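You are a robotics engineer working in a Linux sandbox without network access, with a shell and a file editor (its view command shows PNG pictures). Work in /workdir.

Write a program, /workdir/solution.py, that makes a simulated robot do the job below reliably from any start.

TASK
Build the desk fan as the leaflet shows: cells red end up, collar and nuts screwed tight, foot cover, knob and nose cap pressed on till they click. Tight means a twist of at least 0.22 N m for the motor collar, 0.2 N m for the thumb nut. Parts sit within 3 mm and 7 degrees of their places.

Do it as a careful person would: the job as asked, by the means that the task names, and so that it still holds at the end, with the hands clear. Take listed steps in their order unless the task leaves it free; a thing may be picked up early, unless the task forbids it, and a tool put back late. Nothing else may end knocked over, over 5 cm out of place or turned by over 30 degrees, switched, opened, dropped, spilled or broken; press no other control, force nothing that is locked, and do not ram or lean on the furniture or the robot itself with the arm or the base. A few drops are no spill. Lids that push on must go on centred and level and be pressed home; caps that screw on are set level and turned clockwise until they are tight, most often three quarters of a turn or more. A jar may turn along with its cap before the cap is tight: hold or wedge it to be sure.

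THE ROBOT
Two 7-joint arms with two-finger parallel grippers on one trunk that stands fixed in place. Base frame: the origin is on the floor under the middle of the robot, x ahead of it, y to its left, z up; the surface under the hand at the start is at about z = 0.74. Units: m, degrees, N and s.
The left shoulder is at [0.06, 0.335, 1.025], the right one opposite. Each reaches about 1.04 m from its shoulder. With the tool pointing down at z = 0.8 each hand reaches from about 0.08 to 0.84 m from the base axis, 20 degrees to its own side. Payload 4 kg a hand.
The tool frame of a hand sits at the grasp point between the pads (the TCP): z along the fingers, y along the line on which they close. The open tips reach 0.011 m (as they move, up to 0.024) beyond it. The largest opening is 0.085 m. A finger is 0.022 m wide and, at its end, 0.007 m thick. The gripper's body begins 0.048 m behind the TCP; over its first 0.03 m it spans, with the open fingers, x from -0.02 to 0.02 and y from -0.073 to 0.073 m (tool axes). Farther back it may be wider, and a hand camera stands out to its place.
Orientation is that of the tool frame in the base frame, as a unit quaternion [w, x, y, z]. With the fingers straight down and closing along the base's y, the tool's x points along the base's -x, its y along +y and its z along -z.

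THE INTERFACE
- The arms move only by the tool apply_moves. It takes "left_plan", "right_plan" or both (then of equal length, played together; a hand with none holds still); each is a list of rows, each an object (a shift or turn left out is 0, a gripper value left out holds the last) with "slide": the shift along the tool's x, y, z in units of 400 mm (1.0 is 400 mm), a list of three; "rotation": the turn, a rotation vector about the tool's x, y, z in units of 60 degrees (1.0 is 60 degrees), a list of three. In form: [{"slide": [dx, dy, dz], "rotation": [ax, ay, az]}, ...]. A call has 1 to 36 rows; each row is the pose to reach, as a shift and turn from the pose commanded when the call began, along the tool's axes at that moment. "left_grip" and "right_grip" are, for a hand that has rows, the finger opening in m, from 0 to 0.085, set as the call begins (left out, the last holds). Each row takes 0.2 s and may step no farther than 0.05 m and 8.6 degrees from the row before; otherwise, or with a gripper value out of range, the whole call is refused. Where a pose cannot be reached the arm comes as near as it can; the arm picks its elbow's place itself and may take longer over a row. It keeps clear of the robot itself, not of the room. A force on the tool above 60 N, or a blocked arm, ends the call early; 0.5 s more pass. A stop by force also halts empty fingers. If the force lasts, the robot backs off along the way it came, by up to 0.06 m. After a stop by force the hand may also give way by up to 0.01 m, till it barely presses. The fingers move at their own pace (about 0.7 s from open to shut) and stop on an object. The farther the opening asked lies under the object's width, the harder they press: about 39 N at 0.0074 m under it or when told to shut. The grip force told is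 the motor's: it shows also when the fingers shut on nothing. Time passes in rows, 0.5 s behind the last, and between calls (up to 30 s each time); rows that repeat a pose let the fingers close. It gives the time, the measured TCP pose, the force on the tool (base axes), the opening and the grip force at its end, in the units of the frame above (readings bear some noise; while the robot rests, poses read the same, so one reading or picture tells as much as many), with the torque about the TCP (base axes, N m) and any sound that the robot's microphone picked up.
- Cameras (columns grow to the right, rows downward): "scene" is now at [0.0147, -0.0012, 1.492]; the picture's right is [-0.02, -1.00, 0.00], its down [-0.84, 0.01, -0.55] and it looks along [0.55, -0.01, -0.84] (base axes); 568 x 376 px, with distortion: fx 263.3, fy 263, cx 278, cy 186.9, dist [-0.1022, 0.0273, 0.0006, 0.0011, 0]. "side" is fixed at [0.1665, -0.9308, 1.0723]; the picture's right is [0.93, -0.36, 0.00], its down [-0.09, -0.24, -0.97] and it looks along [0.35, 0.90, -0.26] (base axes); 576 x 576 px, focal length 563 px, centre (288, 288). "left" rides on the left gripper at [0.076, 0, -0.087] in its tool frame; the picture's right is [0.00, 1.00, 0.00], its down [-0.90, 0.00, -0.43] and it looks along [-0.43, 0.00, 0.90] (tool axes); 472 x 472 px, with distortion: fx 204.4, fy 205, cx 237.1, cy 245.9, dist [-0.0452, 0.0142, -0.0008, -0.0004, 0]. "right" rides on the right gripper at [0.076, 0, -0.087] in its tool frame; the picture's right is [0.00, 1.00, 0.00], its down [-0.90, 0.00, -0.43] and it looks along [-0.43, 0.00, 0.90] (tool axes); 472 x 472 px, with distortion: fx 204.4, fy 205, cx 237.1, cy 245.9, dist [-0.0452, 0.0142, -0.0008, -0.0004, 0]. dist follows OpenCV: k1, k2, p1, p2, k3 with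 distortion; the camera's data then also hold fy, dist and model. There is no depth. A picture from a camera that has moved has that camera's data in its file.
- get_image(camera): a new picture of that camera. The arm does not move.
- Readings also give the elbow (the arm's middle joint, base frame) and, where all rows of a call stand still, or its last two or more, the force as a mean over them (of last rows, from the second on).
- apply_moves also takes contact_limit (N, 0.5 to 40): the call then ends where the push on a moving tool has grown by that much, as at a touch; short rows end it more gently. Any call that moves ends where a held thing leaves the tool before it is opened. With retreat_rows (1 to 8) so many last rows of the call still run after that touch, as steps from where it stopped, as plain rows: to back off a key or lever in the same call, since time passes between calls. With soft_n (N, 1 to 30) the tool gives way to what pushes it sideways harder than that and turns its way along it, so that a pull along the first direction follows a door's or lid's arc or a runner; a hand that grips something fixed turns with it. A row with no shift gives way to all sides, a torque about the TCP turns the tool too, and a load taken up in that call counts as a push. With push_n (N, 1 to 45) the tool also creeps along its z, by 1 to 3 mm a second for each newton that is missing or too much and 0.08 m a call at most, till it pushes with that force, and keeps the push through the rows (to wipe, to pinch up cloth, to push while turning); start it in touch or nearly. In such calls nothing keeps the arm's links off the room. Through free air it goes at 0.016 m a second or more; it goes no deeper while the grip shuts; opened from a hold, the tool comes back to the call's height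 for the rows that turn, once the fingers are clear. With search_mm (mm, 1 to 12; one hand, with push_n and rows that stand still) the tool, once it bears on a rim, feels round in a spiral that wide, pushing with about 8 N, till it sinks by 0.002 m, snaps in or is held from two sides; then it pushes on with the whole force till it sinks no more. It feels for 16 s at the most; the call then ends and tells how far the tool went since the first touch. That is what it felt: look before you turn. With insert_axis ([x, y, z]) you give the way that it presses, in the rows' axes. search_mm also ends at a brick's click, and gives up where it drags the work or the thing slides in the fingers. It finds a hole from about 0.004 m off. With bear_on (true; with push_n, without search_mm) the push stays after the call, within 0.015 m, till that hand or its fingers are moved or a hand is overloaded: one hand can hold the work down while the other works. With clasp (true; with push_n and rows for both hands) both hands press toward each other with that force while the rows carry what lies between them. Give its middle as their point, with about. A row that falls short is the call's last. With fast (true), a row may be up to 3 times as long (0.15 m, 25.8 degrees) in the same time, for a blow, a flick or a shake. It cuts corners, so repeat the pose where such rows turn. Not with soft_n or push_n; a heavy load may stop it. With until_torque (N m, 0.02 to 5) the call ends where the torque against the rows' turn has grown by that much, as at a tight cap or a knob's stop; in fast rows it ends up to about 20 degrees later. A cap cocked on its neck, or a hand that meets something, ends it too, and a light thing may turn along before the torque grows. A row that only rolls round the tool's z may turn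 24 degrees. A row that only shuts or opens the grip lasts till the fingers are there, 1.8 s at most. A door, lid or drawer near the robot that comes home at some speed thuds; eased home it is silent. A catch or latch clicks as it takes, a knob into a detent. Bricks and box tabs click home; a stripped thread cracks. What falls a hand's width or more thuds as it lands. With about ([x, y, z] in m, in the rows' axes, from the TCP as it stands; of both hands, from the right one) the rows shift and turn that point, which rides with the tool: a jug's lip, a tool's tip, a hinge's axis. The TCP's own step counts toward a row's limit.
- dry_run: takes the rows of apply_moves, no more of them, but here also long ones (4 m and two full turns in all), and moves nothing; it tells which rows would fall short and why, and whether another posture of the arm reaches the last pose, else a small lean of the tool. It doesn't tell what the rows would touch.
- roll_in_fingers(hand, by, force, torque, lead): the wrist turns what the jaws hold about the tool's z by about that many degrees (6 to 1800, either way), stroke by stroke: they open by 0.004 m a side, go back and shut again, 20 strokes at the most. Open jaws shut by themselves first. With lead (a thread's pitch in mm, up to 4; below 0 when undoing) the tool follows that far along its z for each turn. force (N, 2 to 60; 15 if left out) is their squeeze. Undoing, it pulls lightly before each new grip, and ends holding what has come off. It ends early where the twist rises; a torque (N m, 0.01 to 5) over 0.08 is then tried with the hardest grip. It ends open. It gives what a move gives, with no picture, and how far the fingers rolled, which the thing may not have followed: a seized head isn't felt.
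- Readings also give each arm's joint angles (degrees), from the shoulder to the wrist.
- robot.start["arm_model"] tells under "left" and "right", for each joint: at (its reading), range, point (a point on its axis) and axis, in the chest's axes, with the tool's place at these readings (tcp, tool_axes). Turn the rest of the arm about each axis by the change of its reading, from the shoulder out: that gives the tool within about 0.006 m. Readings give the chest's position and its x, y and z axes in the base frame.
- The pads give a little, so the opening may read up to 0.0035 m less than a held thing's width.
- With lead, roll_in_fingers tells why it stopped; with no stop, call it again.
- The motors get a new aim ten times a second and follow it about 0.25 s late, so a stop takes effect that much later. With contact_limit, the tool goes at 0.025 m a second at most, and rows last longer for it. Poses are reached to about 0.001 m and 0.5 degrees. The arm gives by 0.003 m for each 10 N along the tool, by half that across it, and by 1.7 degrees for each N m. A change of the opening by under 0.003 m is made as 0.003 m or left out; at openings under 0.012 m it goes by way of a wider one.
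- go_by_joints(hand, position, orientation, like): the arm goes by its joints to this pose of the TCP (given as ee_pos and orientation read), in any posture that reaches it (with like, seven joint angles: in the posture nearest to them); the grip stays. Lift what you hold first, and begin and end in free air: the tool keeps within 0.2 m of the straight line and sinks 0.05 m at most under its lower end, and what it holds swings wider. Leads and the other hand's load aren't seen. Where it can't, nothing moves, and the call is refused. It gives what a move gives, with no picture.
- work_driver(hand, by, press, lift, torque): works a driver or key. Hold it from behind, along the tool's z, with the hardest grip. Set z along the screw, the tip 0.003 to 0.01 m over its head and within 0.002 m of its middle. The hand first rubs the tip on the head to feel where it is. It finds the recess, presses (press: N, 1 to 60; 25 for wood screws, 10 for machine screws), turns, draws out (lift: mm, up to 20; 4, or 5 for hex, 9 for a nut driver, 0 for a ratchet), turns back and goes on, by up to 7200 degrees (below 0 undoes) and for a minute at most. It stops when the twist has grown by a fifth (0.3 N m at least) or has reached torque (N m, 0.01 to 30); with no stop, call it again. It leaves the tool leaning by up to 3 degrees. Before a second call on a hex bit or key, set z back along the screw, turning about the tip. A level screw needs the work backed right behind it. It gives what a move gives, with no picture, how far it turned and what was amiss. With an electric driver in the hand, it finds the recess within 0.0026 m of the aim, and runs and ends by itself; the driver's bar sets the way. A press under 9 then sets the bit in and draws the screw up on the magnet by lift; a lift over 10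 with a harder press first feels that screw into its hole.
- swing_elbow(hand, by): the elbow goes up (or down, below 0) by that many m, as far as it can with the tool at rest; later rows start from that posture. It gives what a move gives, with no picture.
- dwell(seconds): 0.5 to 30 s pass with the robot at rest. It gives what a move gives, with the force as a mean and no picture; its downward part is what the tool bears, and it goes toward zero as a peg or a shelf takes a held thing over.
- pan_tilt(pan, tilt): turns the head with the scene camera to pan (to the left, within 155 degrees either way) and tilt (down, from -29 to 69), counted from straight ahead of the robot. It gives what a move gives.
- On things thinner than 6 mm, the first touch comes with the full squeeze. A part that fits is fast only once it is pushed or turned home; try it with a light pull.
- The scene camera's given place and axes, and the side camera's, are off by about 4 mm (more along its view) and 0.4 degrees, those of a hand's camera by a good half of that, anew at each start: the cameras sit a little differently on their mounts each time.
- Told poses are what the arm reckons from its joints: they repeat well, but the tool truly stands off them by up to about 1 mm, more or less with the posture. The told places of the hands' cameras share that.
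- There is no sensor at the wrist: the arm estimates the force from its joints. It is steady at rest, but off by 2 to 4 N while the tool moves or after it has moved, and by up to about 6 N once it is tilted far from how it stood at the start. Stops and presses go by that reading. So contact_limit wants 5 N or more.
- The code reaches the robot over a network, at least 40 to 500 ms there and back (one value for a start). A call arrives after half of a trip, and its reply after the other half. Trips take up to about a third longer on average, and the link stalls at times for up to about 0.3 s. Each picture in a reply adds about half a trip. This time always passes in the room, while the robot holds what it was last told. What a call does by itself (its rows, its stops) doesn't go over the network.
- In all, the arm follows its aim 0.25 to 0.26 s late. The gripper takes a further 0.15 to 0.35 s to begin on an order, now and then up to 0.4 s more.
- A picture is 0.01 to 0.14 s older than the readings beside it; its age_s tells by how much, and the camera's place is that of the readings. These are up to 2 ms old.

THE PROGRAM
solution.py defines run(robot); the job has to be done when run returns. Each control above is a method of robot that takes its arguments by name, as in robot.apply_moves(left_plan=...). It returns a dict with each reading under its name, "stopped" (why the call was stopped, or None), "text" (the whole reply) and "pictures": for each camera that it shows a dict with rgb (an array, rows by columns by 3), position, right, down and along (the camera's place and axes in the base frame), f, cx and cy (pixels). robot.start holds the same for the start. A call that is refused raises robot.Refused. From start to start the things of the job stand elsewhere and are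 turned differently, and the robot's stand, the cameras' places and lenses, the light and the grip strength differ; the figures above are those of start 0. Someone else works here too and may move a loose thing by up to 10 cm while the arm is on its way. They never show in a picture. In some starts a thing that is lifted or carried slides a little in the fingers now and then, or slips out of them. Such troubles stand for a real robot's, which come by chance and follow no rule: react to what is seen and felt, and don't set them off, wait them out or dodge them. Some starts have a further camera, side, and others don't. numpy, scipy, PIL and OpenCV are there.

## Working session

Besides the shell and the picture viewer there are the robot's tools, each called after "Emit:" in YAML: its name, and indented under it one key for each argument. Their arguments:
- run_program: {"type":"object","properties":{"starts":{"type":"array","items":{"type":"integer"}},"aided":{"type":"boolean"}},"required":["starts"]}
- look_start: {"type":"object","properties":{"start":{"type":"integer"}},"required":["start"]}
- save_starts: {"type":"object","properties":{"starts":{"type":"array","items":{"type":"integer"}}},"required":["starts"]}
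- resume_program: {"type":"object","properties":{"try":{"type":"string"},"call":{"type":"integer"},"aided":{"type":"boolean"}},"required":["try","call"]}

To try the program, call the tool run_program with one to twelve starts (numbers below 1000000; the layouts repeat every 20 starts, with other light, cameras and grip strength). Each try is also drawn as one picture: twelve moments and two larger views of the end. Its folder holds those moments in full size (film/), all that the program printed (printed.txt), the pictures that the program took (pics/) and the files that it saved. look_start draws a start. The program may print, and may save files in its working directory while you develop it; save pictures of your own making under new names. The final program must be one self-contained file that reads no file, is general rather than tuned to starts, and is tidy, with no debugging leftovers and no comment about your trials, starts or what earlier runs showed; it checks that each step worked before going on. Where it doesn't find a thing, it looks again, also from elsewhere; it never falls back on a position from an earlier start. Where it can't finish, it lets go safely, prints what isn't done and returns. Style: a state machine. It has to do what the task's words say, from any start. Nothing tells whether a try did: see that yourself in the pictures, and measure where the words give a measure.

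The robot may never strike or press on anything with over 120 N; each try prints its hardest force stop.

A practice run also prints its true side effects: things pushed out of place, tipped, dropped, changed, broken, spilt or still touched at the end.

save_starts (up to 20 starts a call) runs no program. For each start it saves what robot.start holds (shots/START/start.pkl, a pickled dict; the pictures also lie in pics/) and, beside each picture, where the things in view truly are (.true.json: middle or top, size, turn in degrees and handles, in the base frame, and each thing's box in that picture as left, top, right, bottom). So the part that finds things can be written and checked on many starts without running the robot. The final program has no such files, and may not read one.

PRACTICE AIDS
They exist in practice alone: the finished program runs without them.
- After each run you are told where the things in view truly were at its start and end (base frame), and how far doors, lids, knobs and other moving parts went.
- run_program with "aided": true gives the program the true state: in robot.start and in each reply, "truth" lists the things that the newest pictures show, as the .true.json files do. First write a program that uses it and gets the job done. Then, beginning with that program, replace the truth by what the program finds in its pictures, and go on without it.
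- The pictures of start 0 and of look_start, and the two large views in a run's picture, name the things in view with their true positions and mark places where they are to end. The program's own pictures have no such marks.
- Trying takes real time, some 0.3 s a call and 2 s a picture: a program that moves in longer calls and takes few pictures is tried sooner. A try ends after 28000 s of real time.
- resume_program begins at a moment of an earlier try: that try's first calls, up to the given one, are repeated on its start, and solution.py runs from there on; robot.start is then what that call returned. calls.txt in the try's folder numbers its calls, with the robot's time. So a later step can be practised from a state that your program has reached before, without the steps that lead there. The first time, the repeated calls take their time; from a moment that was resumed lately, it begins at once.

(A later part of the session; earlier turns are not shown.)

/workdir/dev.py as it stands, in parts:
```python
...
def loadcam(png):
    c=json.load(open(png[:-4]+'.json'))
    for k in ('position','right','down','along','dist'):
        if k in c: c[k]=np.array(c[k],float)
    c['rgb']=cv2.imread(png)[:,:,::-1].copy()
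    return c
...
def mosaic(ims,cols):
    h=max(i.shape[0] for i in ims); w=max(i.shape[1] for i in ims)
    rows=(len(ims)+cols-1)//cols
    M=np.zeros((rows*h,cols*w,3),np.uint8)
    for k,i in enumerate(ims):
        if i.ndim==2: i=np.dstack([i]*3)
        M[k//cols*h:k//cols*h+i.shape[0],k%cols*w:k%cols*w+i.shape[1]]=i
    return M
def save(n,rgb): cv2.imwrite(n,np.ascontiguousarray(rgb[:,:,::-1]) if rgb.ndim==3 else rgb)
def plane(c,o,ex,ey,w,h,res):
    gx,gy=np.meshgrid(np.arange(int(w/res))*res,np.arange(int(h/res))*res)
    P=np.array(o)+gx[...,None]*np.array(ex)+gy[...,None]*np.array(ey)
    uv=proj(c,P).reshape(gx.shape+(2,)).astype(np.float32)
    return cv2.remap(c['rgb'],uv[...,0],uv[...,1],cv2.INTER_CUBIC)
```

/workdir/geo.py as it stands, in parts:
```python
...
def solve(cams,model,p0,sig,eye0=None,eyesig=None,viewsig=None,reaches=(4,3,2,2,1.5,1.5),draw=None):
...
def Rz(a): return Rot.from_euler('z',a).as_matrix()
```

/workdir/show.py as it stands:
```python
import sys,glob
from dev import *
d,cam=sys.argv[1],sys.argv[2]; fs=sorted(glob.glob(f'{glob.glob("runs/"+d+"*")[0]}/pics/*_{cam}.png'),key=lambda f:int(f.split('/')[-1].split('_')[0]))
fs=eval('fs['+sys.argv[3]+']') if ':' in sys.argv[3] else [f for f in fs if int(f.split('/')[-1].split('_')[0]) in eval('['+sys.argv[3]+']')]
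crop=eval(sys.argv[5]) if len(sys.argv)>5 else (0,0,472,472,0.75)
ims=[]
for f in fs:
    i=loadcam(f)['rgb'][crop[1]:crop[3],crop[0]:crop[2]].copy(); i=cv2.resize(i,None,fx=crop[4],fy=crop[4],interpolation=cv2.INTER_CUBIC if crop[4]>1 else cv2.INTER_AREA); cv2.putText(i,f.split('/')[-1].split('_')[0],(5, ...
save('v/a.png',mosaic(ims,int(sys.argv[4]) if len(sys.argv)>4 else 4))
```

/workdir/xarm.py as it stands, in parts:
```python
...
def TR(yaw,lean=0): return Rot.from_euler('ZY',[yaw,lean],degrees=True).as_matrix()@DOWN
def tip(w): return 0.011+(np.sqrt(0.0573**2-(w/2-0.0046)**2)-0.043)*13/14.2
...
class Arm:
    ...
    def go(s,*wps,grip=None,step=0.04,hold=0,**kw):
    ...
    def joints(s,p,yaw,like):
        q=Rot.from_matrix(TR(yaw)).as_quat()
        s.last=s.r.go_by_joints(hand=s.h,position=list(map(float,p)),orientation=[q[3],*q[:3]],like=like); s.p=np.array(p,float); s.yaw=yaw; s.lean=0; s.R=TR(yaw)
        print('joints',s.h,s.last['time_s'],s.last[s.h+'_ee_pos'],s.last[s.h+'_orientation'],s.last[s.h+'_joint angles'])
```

```bash
cd /workdir
head -12 runs/008_start2/printed.txt; head -12 runs/008_start8/printed.txt; ls runs/008_start2/pics | grep png | tr '\n' ' '; python show.py 008_start2 right "0:16" 4
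```

```text
C [ 0.51  -0.085  0.74 ]
joints left 7.6 [0.4502, 0.3001, 1.0703] [0.0, 0.996, -0.086, 0.001] [0.8, 11.4, -4.2, 89.2, 0.8, 79.3, 4.9]
joints right 18.9 [0.4501, -0.3306, 1.0001] [0.001, 1.0, -0.002, 0.001] [-12.9, 14.8, -16.1, 98.9, 4.5, 66.9, -4.7]
desk fan motor grip t=42 w 0.0276 40.8 (array([ 0.3, -1. , -7.4]), 0, -98.0)
   ! right [ 0.46  -0.085  0.889] [  38.7 -164.9   -0.3] stopped in row 4 (right hand): the held thing left the tool; the commanded pose is now the measured one None [-14.9, 34.1, -38.2, 99.2, 25.0, 55.4, -33.2]
desk fan motor over t=44 w 0.0 33.4 (array([   3.3,  -13.1, -117.1]), 0, -105.0)
   ! right [ 0.501 -0.26   0.809] [-0.1  0.1 14.3] stopped in row 5 (right hand): the force on the tool passed its limit at 60 N (the readings are from after the stop); the commanded pose is now the measured one None [-13.0, 40.1, -33.5, 102.7, 29.2, 46.6, -35.0]
desk fan motor back t=45 w 0.0 33.0 (array([  1.1,  -3.1, -51.7]), 0, -105.0)
   ! right [ 0.57  -0.263  0.768] [ 1.5 -0.6  4.9] None None [-9.5, 50.6, -29.0, 90.6, 31.4, 47.2, -32.7]
motor collar grip t=54 w 0.0476 40.1 (array([ -1.5,  -0.4, -21.9]), 0, -97.0)
   ! right [ 0.46  -0.085  0.878] [-2.  -0.8 -4. ] None None [8.3, 37.2, -35.6, 96.3, 24.8, 54.4, -53.1]
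motor collar over t=56 w 0.0476 39.7 (array([ -2. ,  -0.2, -21. ]), 1, -97.0)
C [ 0.618  -0.1375  0.74  ]
joints left 7.7 [0.4502, 0.3004, 1.0698] [-0.001, 0.996, -0.085, 0.0] [-0.7, 11.5, -6.1, 89.3, 1.3, 79.3, 4.3]
joints right 20.5 [0.4503, -0.3299, 1.0] [-0.001, 1.0, -0.001, -0.002] [-14.7, 15.2, -18.5, 98.6, 5.1, 67.2, -5.2]
desk fan motor grip t=45 w 0.0276 41.3 (array([-0.3,  0.4, -7.2]), 0, -101.0)
desk fan motor over t=48 w 0.0276 40.5 (array([-0.7,  0.1, -7.6]), 0, -101.0)
desk fan motor back t=51 w 0.0276 40.3 (array([-0.4,  0.8, -7.4]), 0, -101.0)
motor collar MOVED at near look [ 0.68  -0.38   0.751] [0.66, -0.403, 0.751]
   ! right [ 0.66  -0.403  0.789] [3.9 0.  9.7] None None [-13.0, 54.3, -13.3, 68.6, 13.8, 57.6, -2.2]
   ! right [ 0.66  -0.403  0.768] [ 8.3  1.7 25.2] None None [-11.4, 54.1, -11.8, 70.3, 15.0, 54.3, -3.8]
   ! right [ 0.66  -0.403  0.768] [10.6 -2.6 25.3] stopped in row 1 (right hand): the force on the tool passed its limit at 75 N (the readings are from after the stop); the commanded pose is now the measured one None [-10.1, 53.8, -10.2, 70.4, 15.3, 54.0, -5.4]
motor collar grip t=67 w 0.0732 0.7 (array([-10.6,   2.6, -42.3]), 0, -100.0)
   ! right [ 0.568 -0.138  0.878] [-2.9  0.   6.8] None None [10.8, 40.6, -15.7, 80.0, 9.7, 60.6, -27.8]
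000_left.png 000_right.png 000_scene.png 000_side.png 004_left.png 010_right.png 013_right.png 016_right.png 018_right.png 021_right.png 023_right.png 026_right.png 029_right.png 031_right.png 035_right.png 037_right.png 041_right.png 043_right.png 046_right.png 051_right.png 053_right.png 056_right.png 059_right.png 061_right.png 066_right.png 068_right.png 072_right.png 074_right.png 077_right.png 082_right.png 084_right.png 088_right.png 090_right.png 093_right.png 097_right.png 100_right.png 103_right.png 105_right.png 108_right.png 112_right.png 115_right.png 118_right.png 120_right.png 123_right.png 127_right.png 130_right.png 133_right.png 135_right.png 138_right.png 142_right.png 144_right.png 148_right.png 150_right.png 152_right.png 156_right.png 
```

View /workdir/v/a.png

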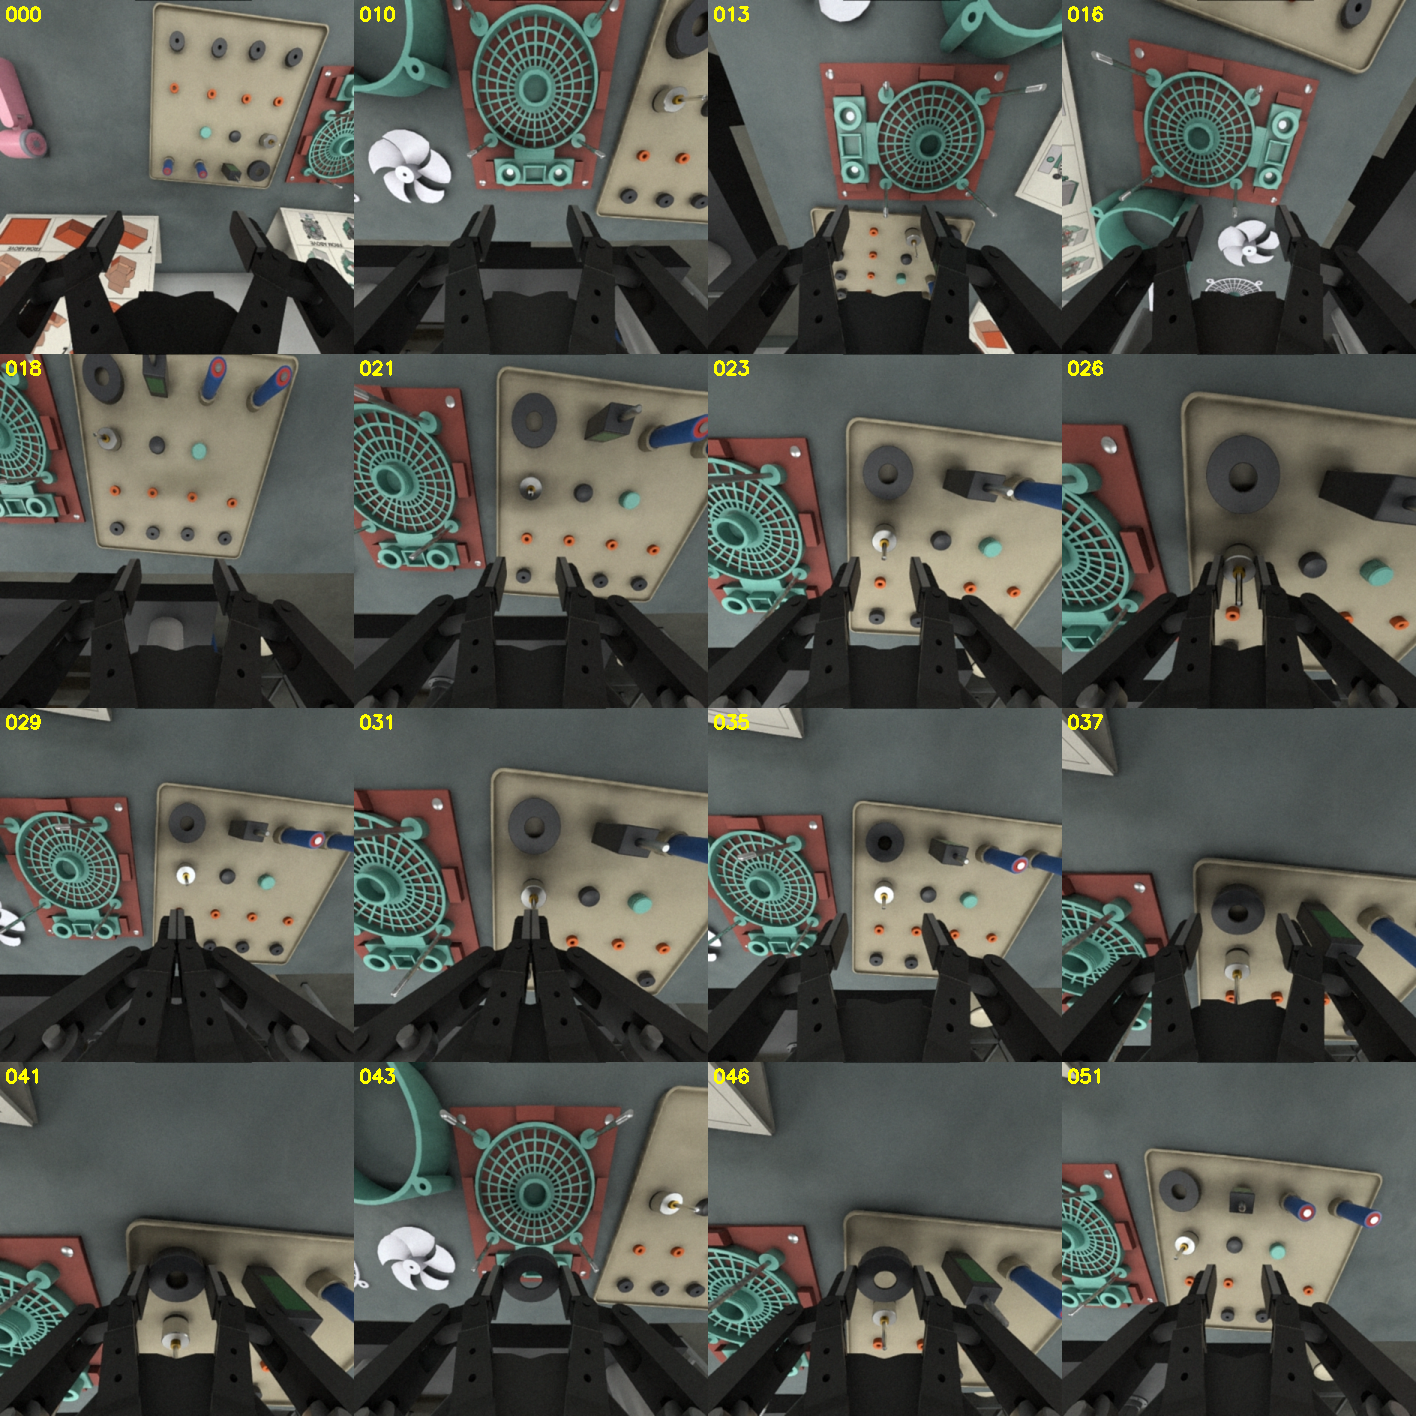

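```bash
cd /workdir; python - <<'E'
from dev import *
import glob,re
for s in (1,2,9):
    d=f'runs/008_start{s}'
    print(open(d+'/calls.txt').read()[:0])
    fs=sorted(glob.glob(d+'/pics/*_right.png'))[5:]
    ims=[]
    for i,f in enumerate(fs):
        if i%5<2 : continue
        im=loadcam(f)['rgb'][230:340,187:287]
        im=(255*(im/255.)**0.7).astype(np.uint8)
        im=cv2.resize(im,None,fx=1.6,fy=1.6,interpolation=cv2.INTER_CUBIC); cv2.putText(im,f.split('/')[-1][:3],(2,14),0,0.5,(255,255,0),1); ims.append(im)
    save(f'v/s{s}.png',mosaic(ims[:27],9))
save('v/a.png',np.vstack([cv2.imread(f'v/s{s}.png')[:,:,::-1] for s in (2,9)]))
E
ls runs/008_start2/pics | head; head -5 runs/008_start2/calls.txt; cat runs/008_start2/pics/026_right.json
```

```text
000_left.json
000_left.png
000_right.json
000_right.png
000_scene.json
000_scene.png
000_side.json
000_side.png
004_left.json
004_left.png
1 7.6 s go_by_joints
2 9.4 s apply_moves
3 9.5 s get_image
4 11.1 s apply_moves
5 18.9 s go_by_joints
{"position": [0.5764, -0.2599, 0.866], "right": [-0.0012, -1.0, 0.0012], "down": [-0.902, 0.0016, 0.4317], "along": [-0.4317, -0.0006, -0.902], "f": 204.4, "cx": 237.1, "cy": 245.9, "fy": 205.0, "dist": [-0.0452, 0.0142, -0.0008, -0.0004, 0], "model": "radial", "age_s": 0.043}
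```

View /workdir/v/a.png

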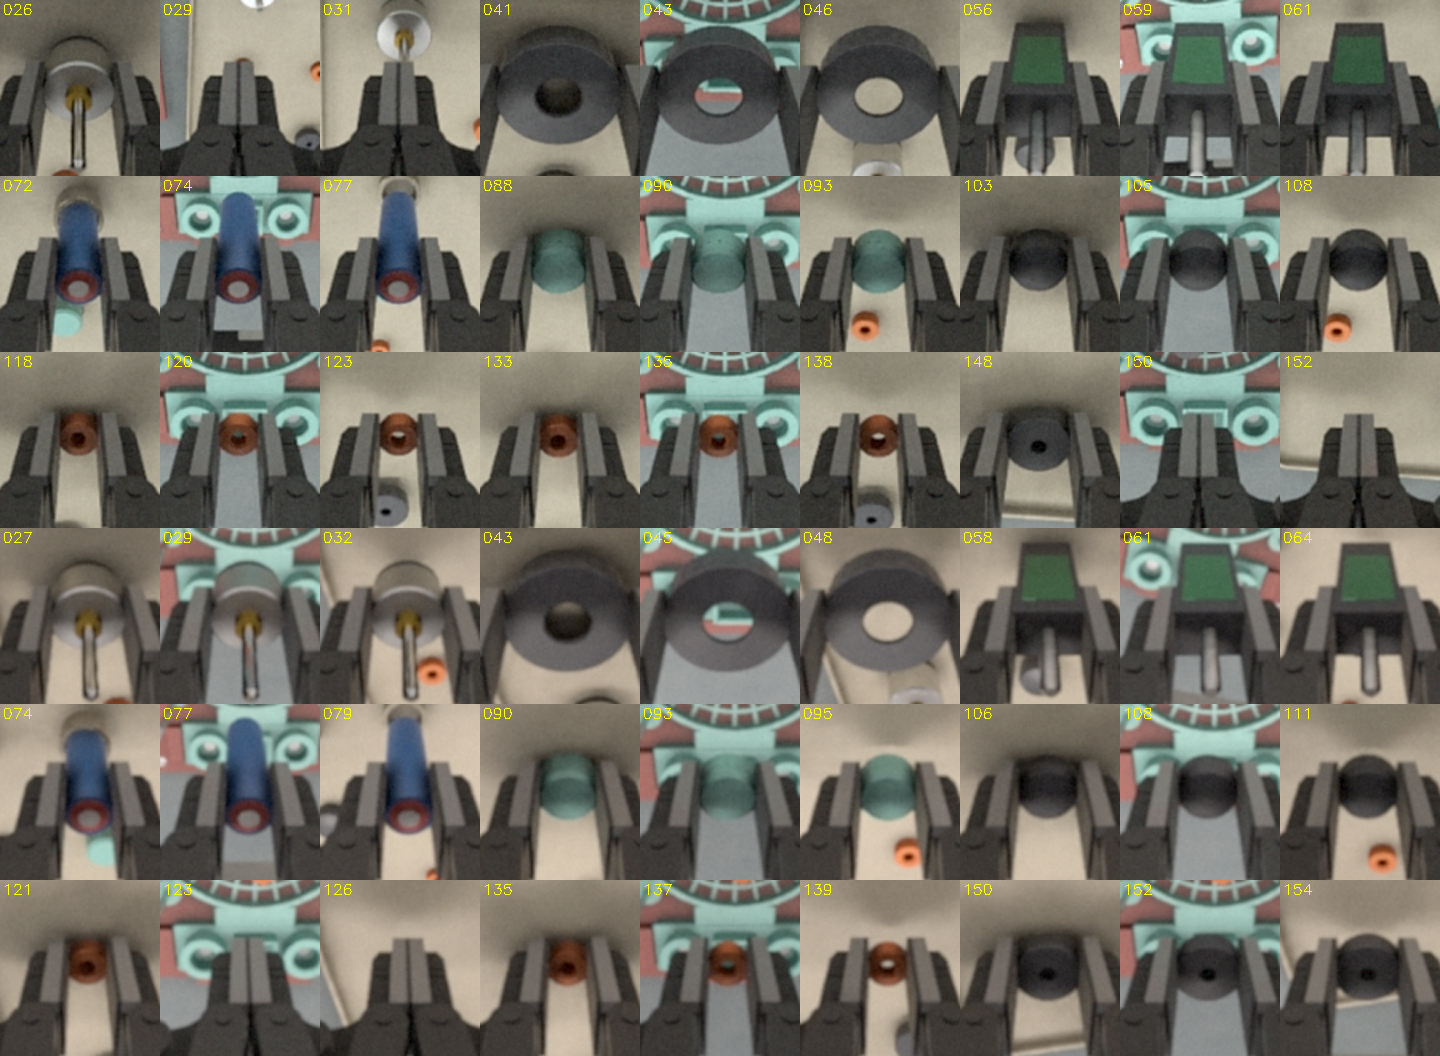

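```bash
cd /workdir; cat xarm.py > solution.py; cat >> solution.py <<'E'
def run(robot):
    a=Arm(robot,'right')
    a.joints([0.45,-0.45,1.0],180,[0,20,0,80,0,80,0])
    P=[0.30,-0.60,0.90]
    for yaw,w in ((249,0.085),(249,0.04),(249,0.016),(249,0.0),(159,0.016),(69,0.016)):
        a.go((P,yaw),grip=w,hold=3); robot.get_image(camera='side'); print(a.last['right_ee_pos'],a.last['right_orientation'],a.last['right_grip_width'])
E
```

```text
(no output)
```

Emit:
run_program:
  starts: [0]

```text
start 0: the program ran to its end; ended at 26 s after 13 calls; force stops 0; side effects: none; picture: runs/009_start0/film.png
truly, at the start (base frame, m): desk fan motor middle [0.561, -0.266, 0.772], turned -100.0 degrees; blue cell middle [0.609, -0.409, 0.776], turned -93.0 degrees; blue cell middle [0.6, -0.476, 0.776], turned -101.0 degrees; speed switch middle [0.619, -0.344, 0.784], turned -99.0 degrees; white fan rotor middle [0.402, 0.105, 0.75], turned -71.0 degrees; fan drum middle [0.608, 0.118, 0.768], turned -87.0 degrees; front guard middle [0.422, 0.285, 0.747], turned -93.0 degrees; orange bush middle [0.488, -0.257, 0.748], turned -96.0 degrees; orange bush middle [0.481, -0.32, 0.748], turned -95.0 degrees; orange bush middle [0.471, -0.387, 0.748], turned -99.0 degrees; orange bush middle [0.458, -0.457, 0.748], turned -99.0 degrees; motor collar middle [0.629, -0.273, 0.751], turned -99.0 degrees; foot cover middle [0.632, 0.317, 0.76], turned -42.0 degrees; speed knob middle [0.54, -0.397, 0.751], turned -104.0 degrees; nose cap middle [0.551, -0.335, 0.75], turned -93.0 degrees; thumb nut middle [0.421, -0.247, 0.75], turned -93.0 degrees
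truly, at the end (base frame, m): desk fan motor middle [0.561, -0.266, 0.772], turned -100.0 degrees; blue cell middle [0.609, -0.409, 0.776], turned -93.0 degrees; blue cell middle [0.6, -0.476, 0.776], turned -101.0 degrees; speed switch middle [0.619, -0.344, 0.784], turned -99.0 degrees; white fan rotor middle [0.402, 0.105, 0.75], turned -71.0 degrees; fan drum middle [0.608, 0.118, 0.768], turned -87.0 degrees; front guard middle [0.422, 0.285, 0.747], turned -93.0 degrees; orange bush middle [0.488, -0.257, 0.748], turned -96.0 degrees; orange bush middle [0.481, -0.32, 0.748], turned -95.0 degrees; orange bush middle [0.471, -0.387, 0.748], turned -99.0 degrees; orange bush middle [0.458, -0.457, 0.748], turned -99.0 degrees; motor collar middle [0.629, -0.273, 0.751], turned -99.0 degrees; foot cover middle [0.632, 0.317, 0.76], turned -42.0 degrees; speed knob middle [0.54, -0.397, 0.751], turned -104.0 degrees; nose cap middle [0.551, -0.335, 0.75], turned -93.0 degrees; thumb nut middle [0.421, -0.247, 0.75], turned -93.0 degrees
joints right 9.4 [0.4505, -0.4503, 1.0001] [0.0, 1.0, -0.001, 0.0] [-15.5, 16.2, 2.4, 96.1, -0.8, 67.8, 18.0]
[0.3, -0.5999, 0.8994] [-0.001, 0.824, 0.567, 0.0] 0.0852
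[0.3, -0.5999, 0.8996] [-0.001, 0.824, 0.566, 0.0] 0.04
[0.3, -0.5999, 0.8996] [-0.001, 0.824, 0.566, 0.0] 0.016
[0.3, -0.5999, 0.8996] [-0.001, 0.824, 0.566, 0.0] 0.0
[0.3001, -0.6005, 0.9] [-0.001, 0.984, -0.18, 0.0] 0.016
[0.3002, -0.6002, 0.9003] [0.002, -0.566, 0.824, 0.0] 0.016
```

```bash
cd /workdir; python - <<'E'
from dev import *
import glob
exec(open('xarm.py').read())
fs=sorted(glob.glob('runs/009_start0/pics/*_side.png'))[1:]
ims=[]
for f,yaw in zip(fs,(249,249,249,249,159,69)):
    c=loadcam(f); R=TR(yaw); P=np.array([0.3,-0.6,0.8996])
    ex=R[:,1] if yaw!=159 else R[:,0]
    im=plane(c,P-ex*0.12-R[:,2]*0.22,ex,R[:,2],0.24,0.26,0.0005)
    im=(255*(im/255.)**0.55).astype(np.uint8)
    for k in range(-12,13,2): cv2.line(im,(240+k*20,0),(240+k*20,519),(255,255,0) if k==0 else (0,160,255),1) if k%4==0 else None
    for k in range(-22,5,2):
        if k%4==0: cv2.line(im,(0,440+k*20),(479,440+k*20),(255,255,0) if k==0 else (0,160,255),1)
    ims.append(im)
save('v/a.png',mosaic(ims,3))
E
```

```text
(no output)
```

View /workdir/v/a.png

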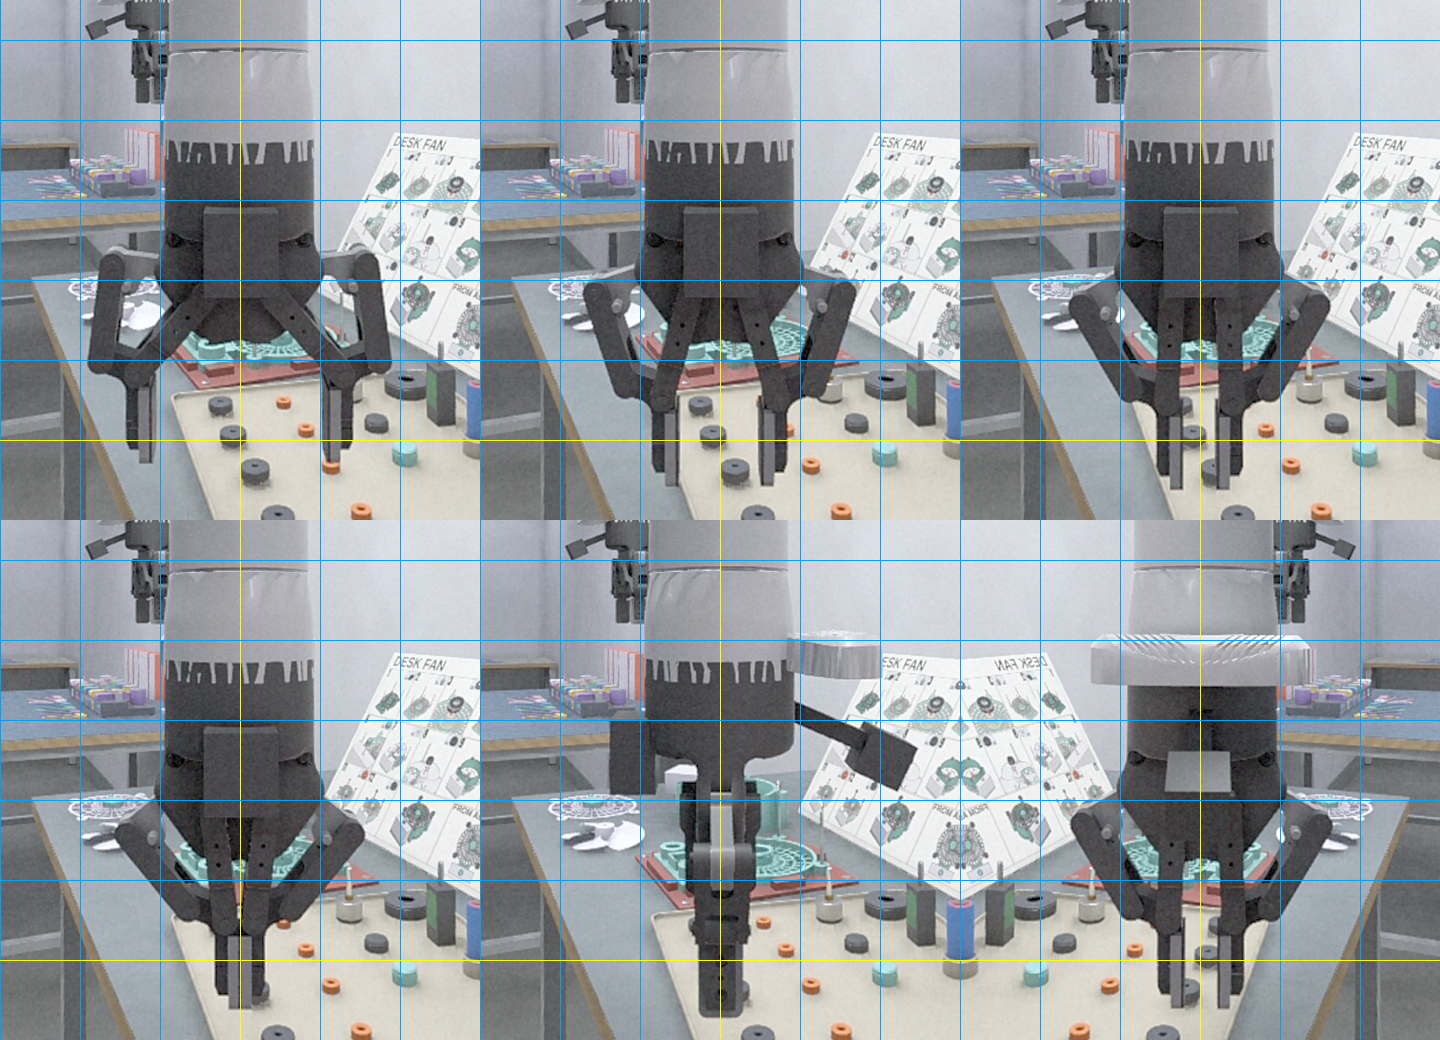

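```bash
cd /workdir
grep -n "dry_run" e*.py | head -3; grep -h -A3 -i "dry" runs/00[2-6]*/printed.txt | head -20; cat g3.py | head -40; python - <<'E'
from dev import *
ims=[]
for s,n in ((1,18),(5,18),(7,18),(9,18)):
    import glob
    f=sorted(glob.glob(f'runs/008_start{s}/pics/*_right.png'))[4]; ims.append(loadcam(f)['rgb'])
for s in (1,5,7,9):
    ims.append(loadcam(f'runs/008_start{s}/pics/004_left.png')['rgb'])
save('v/a.png',mosaic(ims,4))
E
```

```text
from geo import *
np.set_printoptions(suppress=True,linewidth=150)
e=np.r_[np.array([0.79,1.07,1.34])*1e-3,np.radians([0.201,-0.113,0.266])]
A=lambda *ks:[loadcam(f'runs/002_start0/pics/{k:03d}_left.png') for k in ks]
B=lambda *ks:[loadcam(f'runs/003_start0/pics/{k:03d}_left.png') for k in ks]
kw=dict(eye0=e,eyesig=[1e-6]*6,viewsig=[0.0003]*3+[0.0007]*3,reaches=(6,5,4,3,3,2,2,2))
Z=0.7405
def drum(p):
    g=type('P',(),p); s=[('cyl',0,0,0,g.h,g.r,g.ri)]
    for k in (-1,1):
        for j in (-1,1): s.append(('cyl',j*g.b,k*g.b,0,g.lh,g.lr,g.li))
    return Rz(g.a),np.array([g.x,g.y,Z]),s
print('drum');solve(A(25,30,37,39)+B(5,9,32,35,37),drum,dict(x=0.6087,y=0.119,a=np.radians(3),h=0.056,r=0.075,ri=0.071,b=0.06,lh=0.056,lr=0.009,li=0.0035),{'*':0.002,'a':0.02},**kw)
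def guard(p):
    g=type('P',(),p); s=[('cyl',0,0,0,g.h,g.r,g.ri),('cyl',0,0,g.h0,g.hh,g.hr,0)]
    for k in (-1,1):
        for j in (-1,1): s.append(('cyl',j*g.b,k*g.b,0,g.lh,g.lr,g.li))
    return Rz(g.a),np.array([g.x,g.y,Z]),s
print('guard');solve(A(37,39,42,44)+B(41,46,49,52,56,60),guard,dict(x=0.4227,y=0.286,a=np.radians(-3),h=0.004,r=0.075,ri=0.071,b=0.06,lh=0.004,lr=0.009,li=0.0035,h0=0.004,hh=0.014,hr=0.018),{'*':0.002,'a':0.02},draw=(2,5),**kw)
def rotor(p):
    g=type('P',(),p); return np.eye(3),np.array([g.x,g.y,Z]),[('cyl',0,0,g.h0,g.h,g.r,g.ri,'ts')]
print('rotor');solve(A(25,30,32,37,42,44)+B(41,46,28),rotor,dict(x=0.402,y=0.106,h0=0.012,h=0.021,r=0.012,ri=0.003),{'*':0.003,'a':0.02},**kw)
def cover(p):
    g=type('P',(),p); return Rz(g.a),np.array([g.x,g.y,Z]),[('box',-g.l,g.l,-g.w,g.w,0,g.h)]
print('cover');solve(A(37,39)+B(49,52,56,60),cover,dict(x=0.6327,y=0.318,a=np.radians(-42),l=0.058,w=0.0345,h=0.04),{'*':0.003,'a':0.02},**kw)
```

View /workdir/v/a.png

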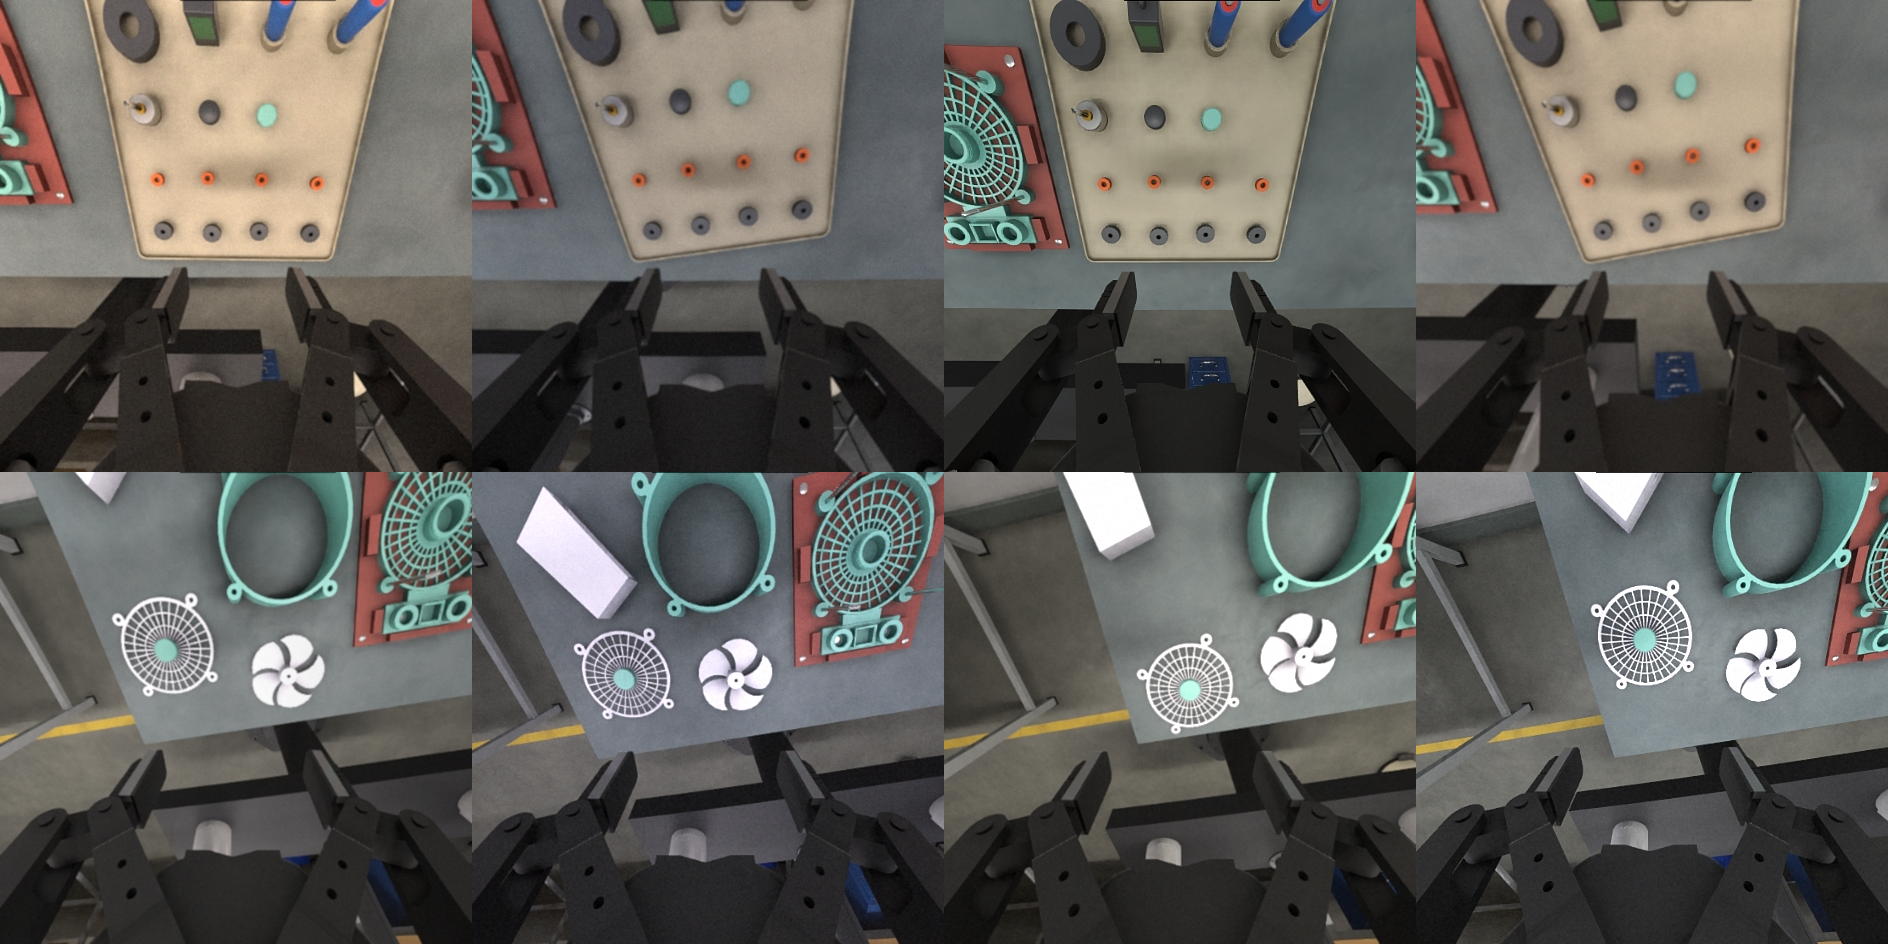

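```bash
cd /workdir; cat > g4.py <<'E'
from geo import *
import glob
np.set_printoptions(suppress=True,linewidth=150,precision=2)
def truth(s): return json.load(open(f'shots/{s}/pics/000_scene.true.json'))['things']
fs=sorted(glob.glob('runs/008_start7/pics/*_right.png'))
cams=[loadcam(fs[i]) for i in (4,5,6,10,11,15,20,25,30,35,40)]
im=plane(cams[0],[0.48,-0.28,0.752],[0,-1,0],[1,0,0],0.35,0.35,0.0005); 
def tray(p):
    g=type('P',(),p); return Rz(g.a),np.array([g.x,g.y,0.74]),[('box',-g.l,g.l,-g.w,g.w,0,g.h,'t')]
save('v/b.png',mosaic([plane(c,[0.48,-0.28,0.748],[0,-1,0],[1,0,0],0.35,0.35,0.001) for c in cams[:6]],3))
solve(cams,tray,dict(x=0.655,y=-0.453,a=np.radians(1),l=0.15,w=0.143,h=0.01),{'*':0.01,'a':0.02},viewsig=[0.0003]*3+[0.0007]*3,reaches=(10,8,6,5,4,3,3,2),draw=(0,1,4,7))
E
python g4.py
```

```text
x=652.16(2.88) y=-455.55(2.87) a=1.91(1.20) l=148.82(0.16) w=145.10(0.15) h=8.94(2.88)
eye mm [ 0.34 -0.17 -0.4 ] deg [0.3  0.02 0.16] sd [2.86 2.87 2.87 0.49 0.72 1.08] res [0.09 0.09 0.07 0.04 0.1  0.19 0.11 0.12 0.08 0.06 0.12]
[[-0.32  0.07 -1.05  0.03 -0.55  0.08]
 [ 0.04 -0.13  0.27  0.03  0.02  0.17]
 [-0.   -0.36 -0.    0.44 -0.04 -0.42]
 [ 0.38 -0.22  0.15  0.05  0.14 -0.16]
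 [ 0.21  0.94  0.27 -0.65  0.08  0.61]
 [-0.68  0.37 -0.64  0.96 -0.31 -0.14]
 [ 0.08  0.42 -0.44  0.35 -0.47  0.01]
 [ 0.36 -0.33  0.72 -0.62  0.84  0.57]
 [ 0.31 -0.43  0.33 -0.26  0.46 -0.4 ]
 [ 0.13 -0.29  0.15  0.35  0.13  0.26]
 [-0.5  -0.03  0.24 -0.58 -0.28 -0.52]]
```

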